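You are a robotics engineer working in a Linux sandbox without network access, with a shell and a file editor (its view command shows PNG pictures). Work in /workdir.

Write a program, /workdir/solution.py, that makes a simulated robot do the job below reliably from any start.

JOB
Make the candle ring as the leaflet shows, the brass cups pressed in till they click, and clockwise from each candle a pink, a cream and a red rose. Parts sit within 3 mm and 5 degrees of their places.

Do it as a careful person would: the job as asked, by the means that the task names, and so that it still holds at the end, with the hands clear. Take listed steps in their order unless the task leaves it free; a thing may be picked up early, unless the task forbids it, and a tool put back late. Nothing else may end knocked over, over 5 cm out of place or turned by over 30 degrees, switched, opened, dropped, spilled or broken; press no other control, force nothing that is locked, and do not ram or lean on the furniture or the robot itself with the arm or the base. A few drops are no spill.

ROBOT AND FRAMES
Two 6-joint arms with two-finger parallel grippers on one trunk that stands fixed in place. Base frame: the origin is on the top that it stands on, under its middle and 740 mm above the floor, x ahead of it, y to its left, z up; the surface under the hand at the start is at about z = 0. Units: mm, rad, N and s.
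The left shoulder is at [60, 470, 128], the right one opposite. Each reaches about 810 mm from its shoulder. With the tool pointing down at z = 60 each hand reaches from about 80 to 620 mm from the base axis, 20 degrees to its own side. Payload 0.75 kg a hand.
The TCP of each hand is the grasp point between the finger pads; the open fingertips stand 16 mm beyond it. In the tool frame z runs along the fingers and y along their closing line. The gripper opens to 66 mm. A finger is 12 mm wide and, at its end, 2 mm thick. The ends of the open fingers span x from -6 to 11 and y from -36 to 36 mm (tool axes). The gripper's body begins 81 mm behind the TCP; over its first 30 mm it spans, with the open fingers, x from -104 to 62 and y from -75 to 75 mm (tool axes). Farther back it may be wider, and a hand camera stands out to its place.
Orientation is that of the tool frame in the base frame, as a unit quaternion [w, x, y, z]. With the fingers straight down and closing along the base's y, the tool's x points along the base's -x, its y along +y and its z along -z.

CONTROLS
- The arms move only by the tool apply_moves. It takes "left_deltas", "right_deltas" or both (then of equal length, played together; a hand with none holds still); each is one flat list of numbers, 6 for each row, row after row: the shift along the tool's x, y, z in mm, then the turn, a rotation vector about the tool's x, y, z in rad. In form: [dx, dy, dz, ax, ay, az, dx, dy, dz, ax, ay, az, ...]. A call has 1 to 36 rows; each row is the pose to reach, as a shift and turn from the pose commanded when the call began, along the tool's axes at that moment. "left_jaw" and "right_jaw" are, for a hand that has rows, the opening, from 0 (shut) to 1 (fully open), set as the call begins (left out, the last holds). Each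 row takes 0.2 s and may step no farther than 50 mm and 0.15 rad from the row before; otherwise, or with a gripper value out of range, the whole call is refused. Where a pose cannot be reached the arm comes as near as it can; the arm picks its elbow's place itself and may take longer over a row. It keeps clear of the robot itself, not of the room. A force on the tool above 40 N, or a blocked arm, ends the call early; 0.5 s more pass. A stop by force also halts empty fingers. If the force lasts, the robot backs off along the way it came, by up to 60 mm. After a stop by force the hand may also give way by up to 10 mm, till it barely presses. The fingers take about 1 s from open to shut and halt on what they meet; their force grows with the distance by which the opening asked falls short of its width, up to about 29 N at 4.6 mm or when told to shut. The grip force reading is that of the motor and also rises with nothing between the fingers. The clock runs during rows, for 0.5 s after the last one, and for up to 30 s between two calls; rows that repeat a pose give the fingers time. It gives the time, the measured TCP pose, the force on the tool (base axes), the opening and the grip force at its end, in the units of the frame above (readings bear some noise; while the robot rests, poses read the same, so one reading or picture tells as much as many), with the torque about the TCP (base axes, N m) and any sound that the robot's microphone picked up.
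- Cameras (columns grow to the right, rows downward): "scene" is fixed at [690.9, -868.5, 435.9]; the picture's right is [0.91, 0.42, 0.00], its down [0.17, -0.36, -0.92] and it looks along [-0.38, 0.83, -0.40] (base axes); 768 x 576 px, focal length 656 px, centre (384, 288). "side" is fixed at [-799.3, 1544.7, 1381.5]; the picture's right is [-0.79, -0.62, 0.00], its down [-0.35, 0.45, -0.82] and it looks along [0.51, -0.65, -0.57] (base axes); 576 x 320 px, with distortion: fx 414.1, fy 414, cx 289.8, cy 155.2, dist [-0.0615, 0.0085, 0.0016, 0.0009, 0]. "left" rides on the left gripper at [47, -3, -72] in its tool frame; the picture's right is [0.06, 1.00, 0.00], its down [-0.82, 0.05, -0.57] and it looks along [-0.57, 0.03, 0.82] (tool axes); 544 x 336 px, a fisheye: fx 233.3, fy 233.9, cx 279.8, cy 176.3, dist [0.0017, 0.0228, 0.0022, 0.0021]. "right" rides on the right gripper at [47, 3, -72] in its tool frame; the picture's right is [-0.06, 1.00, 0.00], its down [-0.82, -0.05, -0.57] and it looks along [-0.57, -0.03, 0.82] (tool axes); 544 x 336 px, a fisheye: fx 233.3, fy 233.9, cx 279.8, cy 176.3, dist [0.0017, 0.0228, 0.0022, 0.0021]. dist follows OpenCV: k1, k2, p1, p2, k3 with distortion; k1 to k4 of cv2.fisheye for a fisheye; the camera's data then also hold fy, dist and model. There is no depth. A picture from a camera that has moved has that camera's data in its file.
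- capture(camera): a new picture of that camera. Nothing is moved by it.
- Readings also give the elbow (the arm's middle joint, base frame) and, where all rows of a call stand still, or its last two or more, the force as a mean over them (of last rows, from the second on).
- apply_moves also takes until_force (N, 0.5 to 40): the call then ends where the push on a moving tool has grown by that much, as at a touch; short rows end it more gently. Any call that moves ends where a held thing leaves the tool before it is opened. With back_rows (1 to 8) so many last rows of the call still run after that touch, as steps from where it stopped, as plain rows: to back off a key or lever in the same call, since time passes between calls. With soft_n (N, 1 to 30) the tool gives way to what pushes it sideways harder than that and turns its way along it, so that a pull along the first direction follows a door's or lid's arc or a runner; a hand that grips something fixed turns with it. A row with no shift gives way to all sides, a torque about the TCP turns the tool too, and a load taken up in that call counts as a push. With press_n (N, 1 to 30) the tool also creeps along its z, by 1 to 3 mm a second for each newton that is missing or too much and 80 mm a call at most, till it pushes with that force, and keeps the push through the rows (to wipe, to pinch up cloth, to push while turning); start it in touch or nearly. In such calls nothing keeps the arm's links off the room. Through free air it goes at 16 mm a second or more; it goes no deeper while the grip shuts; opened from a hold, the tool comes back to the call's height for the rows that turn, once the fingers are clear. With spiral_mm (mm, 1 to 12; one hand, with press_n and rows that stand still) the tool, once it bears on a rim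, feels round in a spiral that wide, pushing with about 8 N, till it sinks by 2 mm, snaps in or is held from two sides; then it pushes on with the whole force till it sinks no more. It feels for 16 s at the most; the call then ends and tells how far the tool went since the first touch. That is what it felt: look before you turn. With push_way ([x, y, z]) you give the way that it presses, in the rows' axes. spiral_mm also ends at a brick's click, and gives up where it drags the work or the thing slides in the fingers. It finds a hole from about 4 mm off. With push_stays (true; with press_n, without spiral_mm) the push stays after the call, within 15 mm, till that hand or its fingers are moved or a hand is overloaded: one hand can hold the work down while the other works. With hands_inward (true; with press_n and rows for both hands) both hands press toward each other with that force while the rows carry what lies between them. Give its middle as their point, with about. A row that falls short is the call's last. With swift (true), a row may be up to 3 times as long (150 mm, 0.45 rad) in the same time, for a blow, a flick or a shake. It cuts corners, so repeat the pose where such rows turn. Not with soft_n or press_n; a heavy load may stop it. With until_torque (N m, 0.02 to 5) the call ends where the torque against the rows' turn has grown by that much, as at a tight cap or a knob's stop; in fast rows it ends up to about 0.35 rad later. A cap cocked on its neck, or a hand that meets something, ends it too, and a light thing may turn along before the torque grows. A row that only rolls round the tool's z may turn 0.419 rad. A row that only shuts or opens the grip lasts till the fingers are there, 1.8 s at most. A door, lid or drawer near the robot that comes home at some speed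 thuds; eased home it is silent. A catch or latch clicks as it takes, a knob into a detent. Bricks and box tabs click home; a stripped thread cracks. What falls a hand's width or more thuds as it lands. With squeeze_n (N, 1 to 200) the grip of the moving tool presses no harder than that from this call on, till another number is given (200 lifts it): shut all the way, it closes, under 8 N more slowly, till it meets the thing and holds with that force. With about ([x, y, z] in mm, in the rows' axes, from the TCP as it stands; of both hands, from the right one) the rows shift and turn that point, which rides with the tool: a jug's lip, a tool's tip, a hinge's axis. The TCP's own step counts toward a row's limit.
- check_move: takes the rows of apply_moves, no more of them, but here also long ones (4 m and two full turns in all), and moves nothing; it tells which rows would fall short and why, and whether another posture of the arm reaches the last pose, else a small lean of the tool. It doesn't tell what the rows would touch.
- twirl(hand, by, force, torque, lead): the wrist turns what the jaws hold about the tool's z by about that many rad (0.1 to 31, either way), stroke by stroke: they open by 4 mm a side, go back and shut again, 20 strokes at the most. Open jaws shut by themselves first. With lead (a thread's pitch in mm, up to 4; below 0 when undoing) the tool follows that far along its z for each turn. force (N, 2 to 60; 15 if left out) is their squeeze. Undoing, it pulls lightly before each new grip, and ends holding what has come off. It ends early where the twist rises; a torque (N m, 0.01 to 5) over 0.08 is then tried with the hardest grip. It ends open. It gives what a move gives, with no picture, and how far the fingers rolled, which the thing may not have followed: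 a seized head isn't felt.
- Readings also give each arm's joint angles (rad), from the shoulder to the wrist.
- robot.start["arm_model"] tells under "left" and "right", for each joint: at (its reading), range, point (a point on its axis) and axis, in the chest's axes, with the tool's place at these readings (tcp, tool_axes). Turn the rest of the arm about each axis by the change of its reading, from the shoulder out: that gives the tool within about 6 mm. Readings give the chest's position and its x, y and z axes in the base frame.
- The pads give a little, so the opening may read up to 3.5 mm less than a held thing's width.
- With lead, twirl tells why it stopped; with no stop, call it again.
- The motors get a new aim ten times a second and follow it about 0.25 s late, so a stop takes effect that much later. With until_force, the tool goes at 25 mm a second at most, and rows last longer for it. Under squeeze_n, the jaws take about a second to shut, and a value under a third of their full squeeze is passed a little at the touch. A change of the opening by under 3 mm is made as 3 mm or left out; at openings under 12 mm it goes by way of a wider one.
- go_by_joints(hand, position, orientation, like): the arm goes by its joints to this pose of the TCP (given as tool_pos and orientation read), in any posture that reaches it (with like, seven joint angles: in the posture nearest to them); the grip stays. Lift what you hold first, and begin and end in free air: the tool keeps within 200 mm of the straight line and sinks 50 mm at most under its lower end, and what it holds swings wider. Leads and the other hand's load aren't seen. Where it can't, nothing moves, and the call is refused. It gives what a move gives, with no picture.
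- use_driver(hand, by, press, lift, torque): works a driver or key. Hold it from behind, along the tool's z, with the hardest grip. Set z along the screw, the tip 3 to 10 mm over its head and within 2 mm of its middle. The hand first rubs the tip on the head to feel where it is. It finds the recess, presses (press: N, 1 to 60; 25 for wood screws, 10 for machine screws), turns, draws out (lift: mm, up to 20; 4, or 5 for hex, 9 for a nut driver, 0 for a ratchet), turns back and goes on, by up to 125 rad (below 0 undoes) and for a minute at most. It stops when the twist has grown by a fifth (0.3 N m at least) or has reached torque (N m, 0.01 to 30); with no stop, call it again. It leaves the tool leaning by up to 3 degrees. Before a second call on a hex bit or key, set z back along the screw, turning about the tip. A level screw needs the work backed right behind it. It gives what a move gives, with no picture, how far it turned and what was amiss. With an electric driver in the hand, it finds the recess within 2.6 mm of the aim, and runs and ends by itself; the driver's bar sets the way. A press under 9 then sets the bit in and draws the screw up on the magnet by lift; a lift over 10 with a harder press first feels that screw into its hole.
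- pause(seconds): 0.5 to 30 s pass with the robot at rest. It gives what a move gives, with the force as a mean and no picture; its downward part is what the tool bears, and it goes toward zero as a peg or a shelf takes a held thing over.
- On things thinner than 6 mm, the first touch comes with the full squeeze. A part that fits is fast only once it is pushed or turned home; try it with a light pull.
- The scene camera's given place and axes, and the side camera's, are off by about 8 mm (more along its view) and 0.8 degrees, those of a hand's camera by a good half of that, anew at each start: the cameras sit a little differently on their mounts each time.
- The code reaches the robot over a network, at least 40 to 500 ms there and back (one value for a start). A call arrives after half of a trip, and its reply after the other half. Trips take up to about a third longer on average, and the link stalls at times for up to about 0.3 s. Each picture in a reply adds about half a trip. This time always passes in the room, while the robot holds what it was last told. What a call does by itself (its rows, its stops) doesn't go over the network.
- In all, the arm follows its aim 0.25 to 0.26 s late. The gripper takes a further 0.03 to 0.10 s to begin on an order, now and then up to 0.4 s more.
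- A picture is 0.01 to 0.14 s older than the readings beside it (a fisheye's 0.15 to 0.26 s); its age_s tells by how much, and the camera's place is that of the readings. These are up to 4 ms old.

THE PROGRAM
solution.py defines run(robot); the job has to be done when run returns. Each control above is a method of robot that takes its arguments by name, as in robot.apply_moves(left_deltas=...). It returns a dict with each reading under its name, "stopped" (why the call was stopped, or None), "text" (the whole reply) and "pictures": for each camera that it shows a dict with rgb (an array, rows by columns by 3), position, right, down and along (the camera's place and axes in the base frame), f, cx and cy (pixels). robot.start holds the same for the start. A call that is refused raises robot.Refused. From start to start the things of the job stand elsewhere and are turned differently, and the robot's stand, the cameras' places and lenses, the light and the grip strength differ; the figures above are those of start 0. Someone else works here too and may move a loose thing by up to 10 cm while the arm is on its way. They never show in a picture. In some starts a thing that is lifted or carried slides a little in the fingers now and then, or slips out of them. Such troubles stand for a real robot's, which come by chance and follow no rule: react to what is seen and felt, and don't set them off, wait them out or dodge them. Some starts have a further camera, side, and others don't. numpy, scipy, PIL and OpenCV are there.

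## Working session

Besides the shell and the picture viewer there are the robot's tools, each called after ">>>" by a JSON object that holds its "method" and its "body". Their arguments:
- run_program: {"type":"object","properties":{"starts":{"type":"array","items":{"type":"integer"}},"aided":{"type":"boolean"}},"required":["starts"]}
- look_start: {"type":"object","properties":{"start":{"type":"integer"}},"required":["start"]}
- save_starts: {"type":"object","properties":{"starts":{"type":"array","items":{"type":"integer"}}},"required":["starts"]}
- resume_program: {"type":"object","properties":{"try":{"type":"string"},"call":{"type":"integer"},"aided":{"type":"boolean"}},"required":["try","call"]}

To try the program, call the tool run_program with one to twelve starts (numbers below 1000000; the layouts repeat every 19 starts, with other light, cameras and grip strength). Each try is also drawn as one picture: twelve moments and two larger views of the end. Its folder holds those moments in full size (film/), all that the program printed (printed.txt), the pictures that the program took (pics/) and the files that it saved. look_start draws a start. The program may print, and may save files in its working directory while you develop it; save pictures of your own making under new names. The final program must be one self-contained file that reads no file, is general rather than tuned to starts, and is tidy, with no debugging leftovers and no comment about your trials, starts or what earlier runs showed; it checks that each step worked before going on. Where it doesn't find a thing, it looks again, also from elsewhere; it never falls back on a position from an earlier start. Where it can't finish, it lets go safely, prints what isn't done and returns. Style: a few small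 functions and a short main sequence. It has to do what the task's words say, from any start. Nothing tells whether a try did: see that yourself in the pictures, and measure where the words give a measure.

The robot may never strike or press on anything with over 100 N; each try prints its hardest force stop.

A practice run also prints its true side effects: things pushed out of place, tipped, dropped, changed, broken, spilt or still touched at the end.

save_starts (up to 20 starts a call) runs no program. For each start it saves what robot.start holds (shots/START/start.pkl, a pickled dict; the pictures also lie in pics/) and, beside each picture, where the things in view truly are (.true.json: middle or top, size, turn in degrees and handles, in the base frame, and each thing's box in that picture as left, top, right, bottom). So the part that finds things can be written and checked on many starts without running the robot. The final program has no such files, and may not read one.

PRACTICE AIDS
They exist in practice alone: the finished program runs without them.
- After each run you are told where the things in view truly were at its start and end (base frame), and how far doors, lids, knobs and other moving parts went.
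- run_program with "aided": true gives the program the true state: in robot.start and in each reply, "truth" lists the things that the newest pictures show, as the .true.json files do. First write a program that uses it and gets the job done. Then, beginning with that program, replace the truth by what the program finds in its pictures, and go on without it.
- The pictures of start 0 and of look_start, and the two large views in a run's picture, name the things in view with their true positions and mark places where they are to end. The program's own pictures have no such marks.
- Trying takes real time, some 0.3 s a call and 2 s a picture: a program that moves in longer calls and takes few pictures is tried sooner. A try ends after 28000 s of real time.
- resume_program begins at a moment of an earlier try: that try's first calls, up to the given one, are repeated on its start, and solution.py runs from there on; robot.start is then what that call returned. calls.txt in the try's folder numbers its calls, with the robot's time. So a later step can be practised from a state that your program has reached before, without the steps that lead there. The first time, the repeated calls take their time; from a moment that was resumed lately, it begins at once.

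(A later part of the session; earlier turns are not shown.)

View /tmp/a.png

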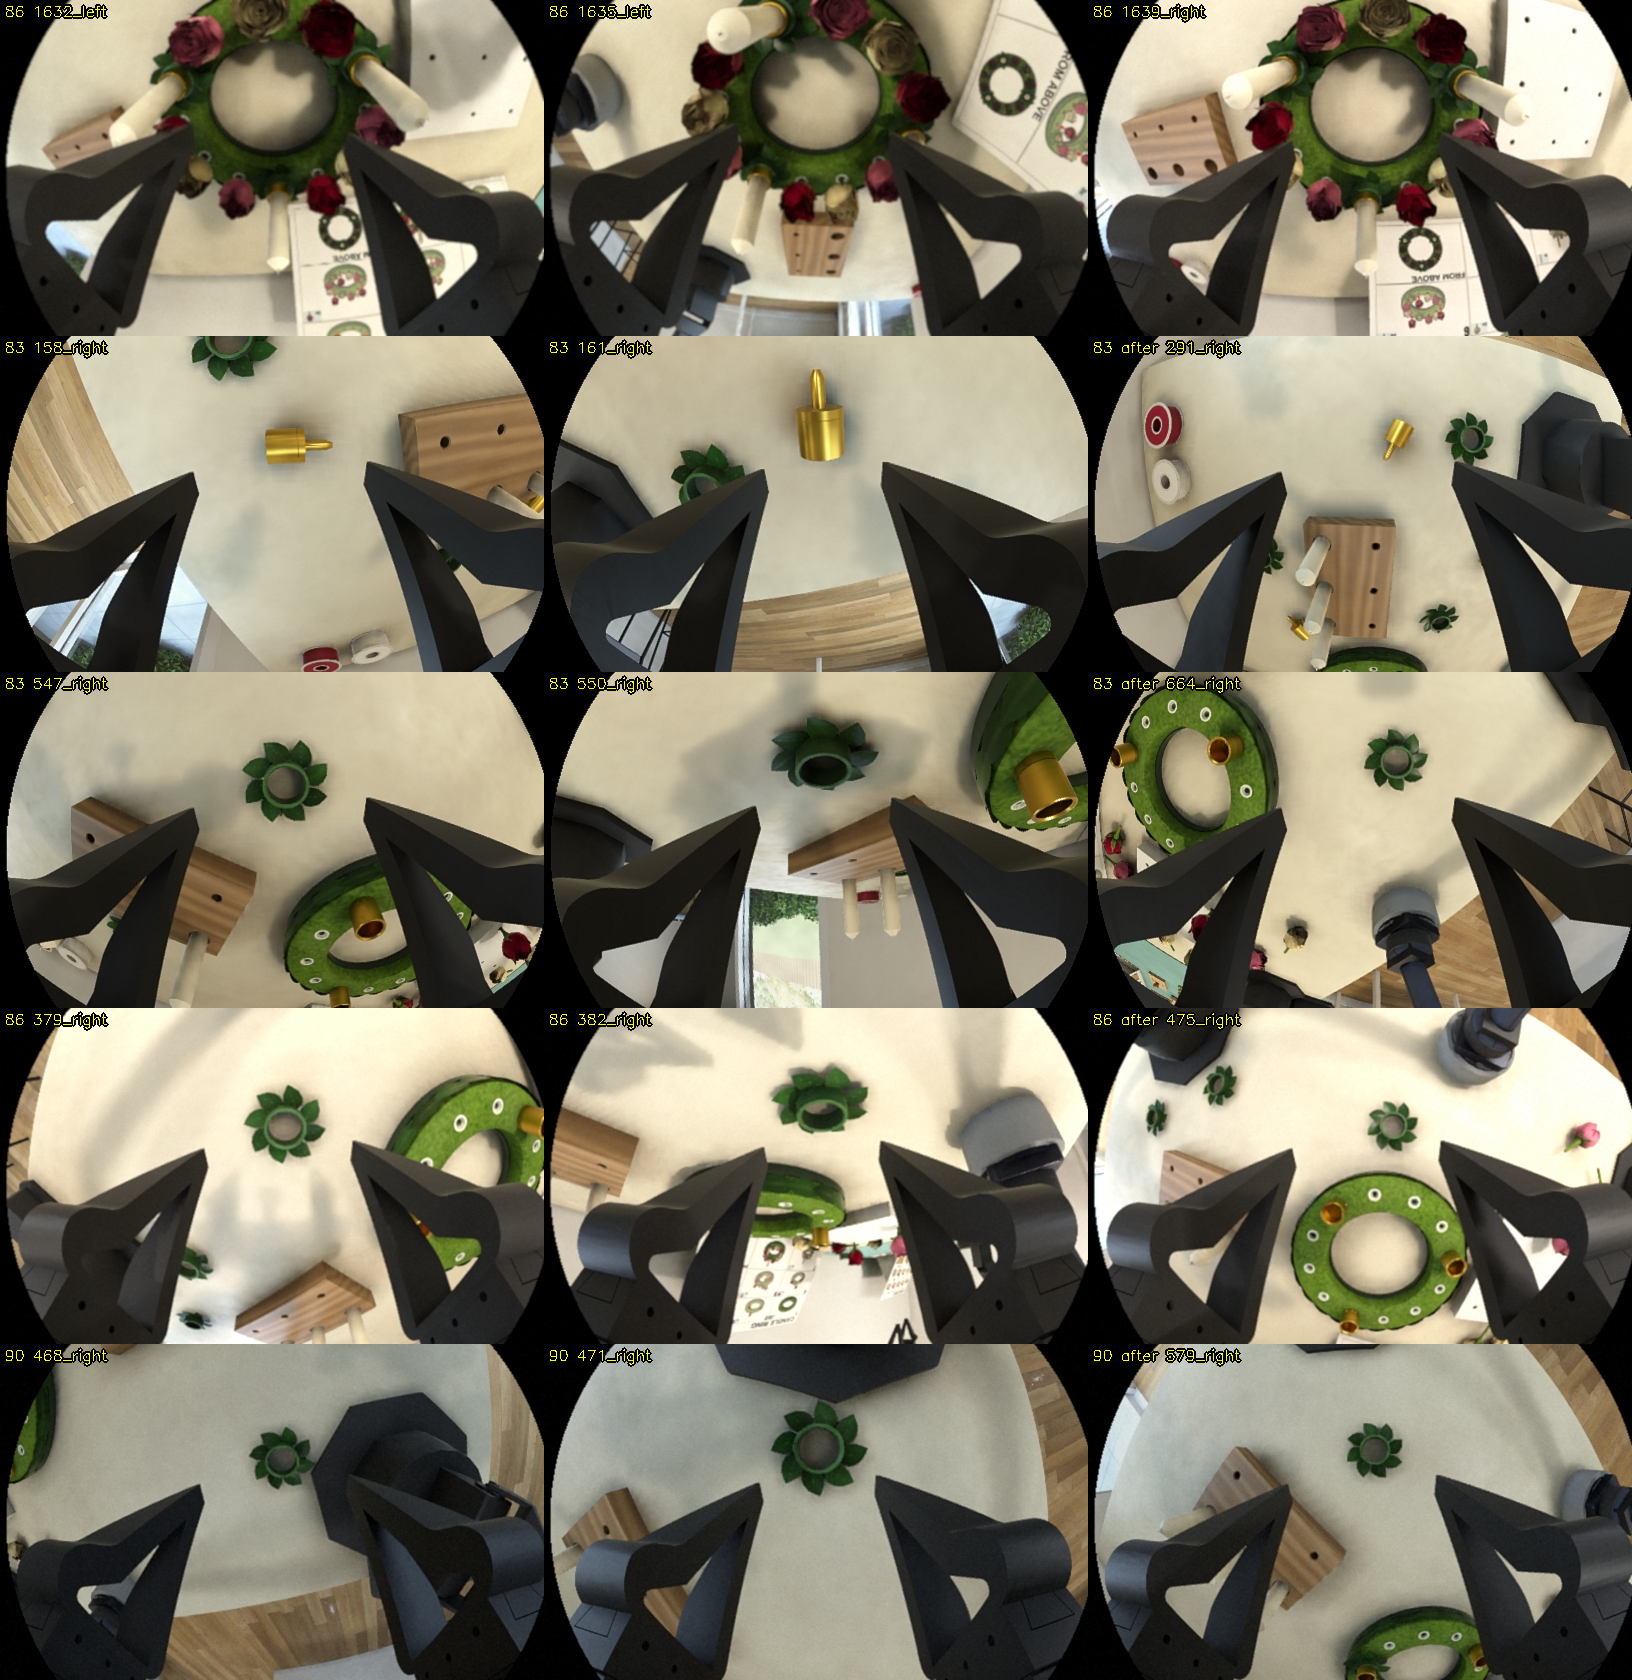

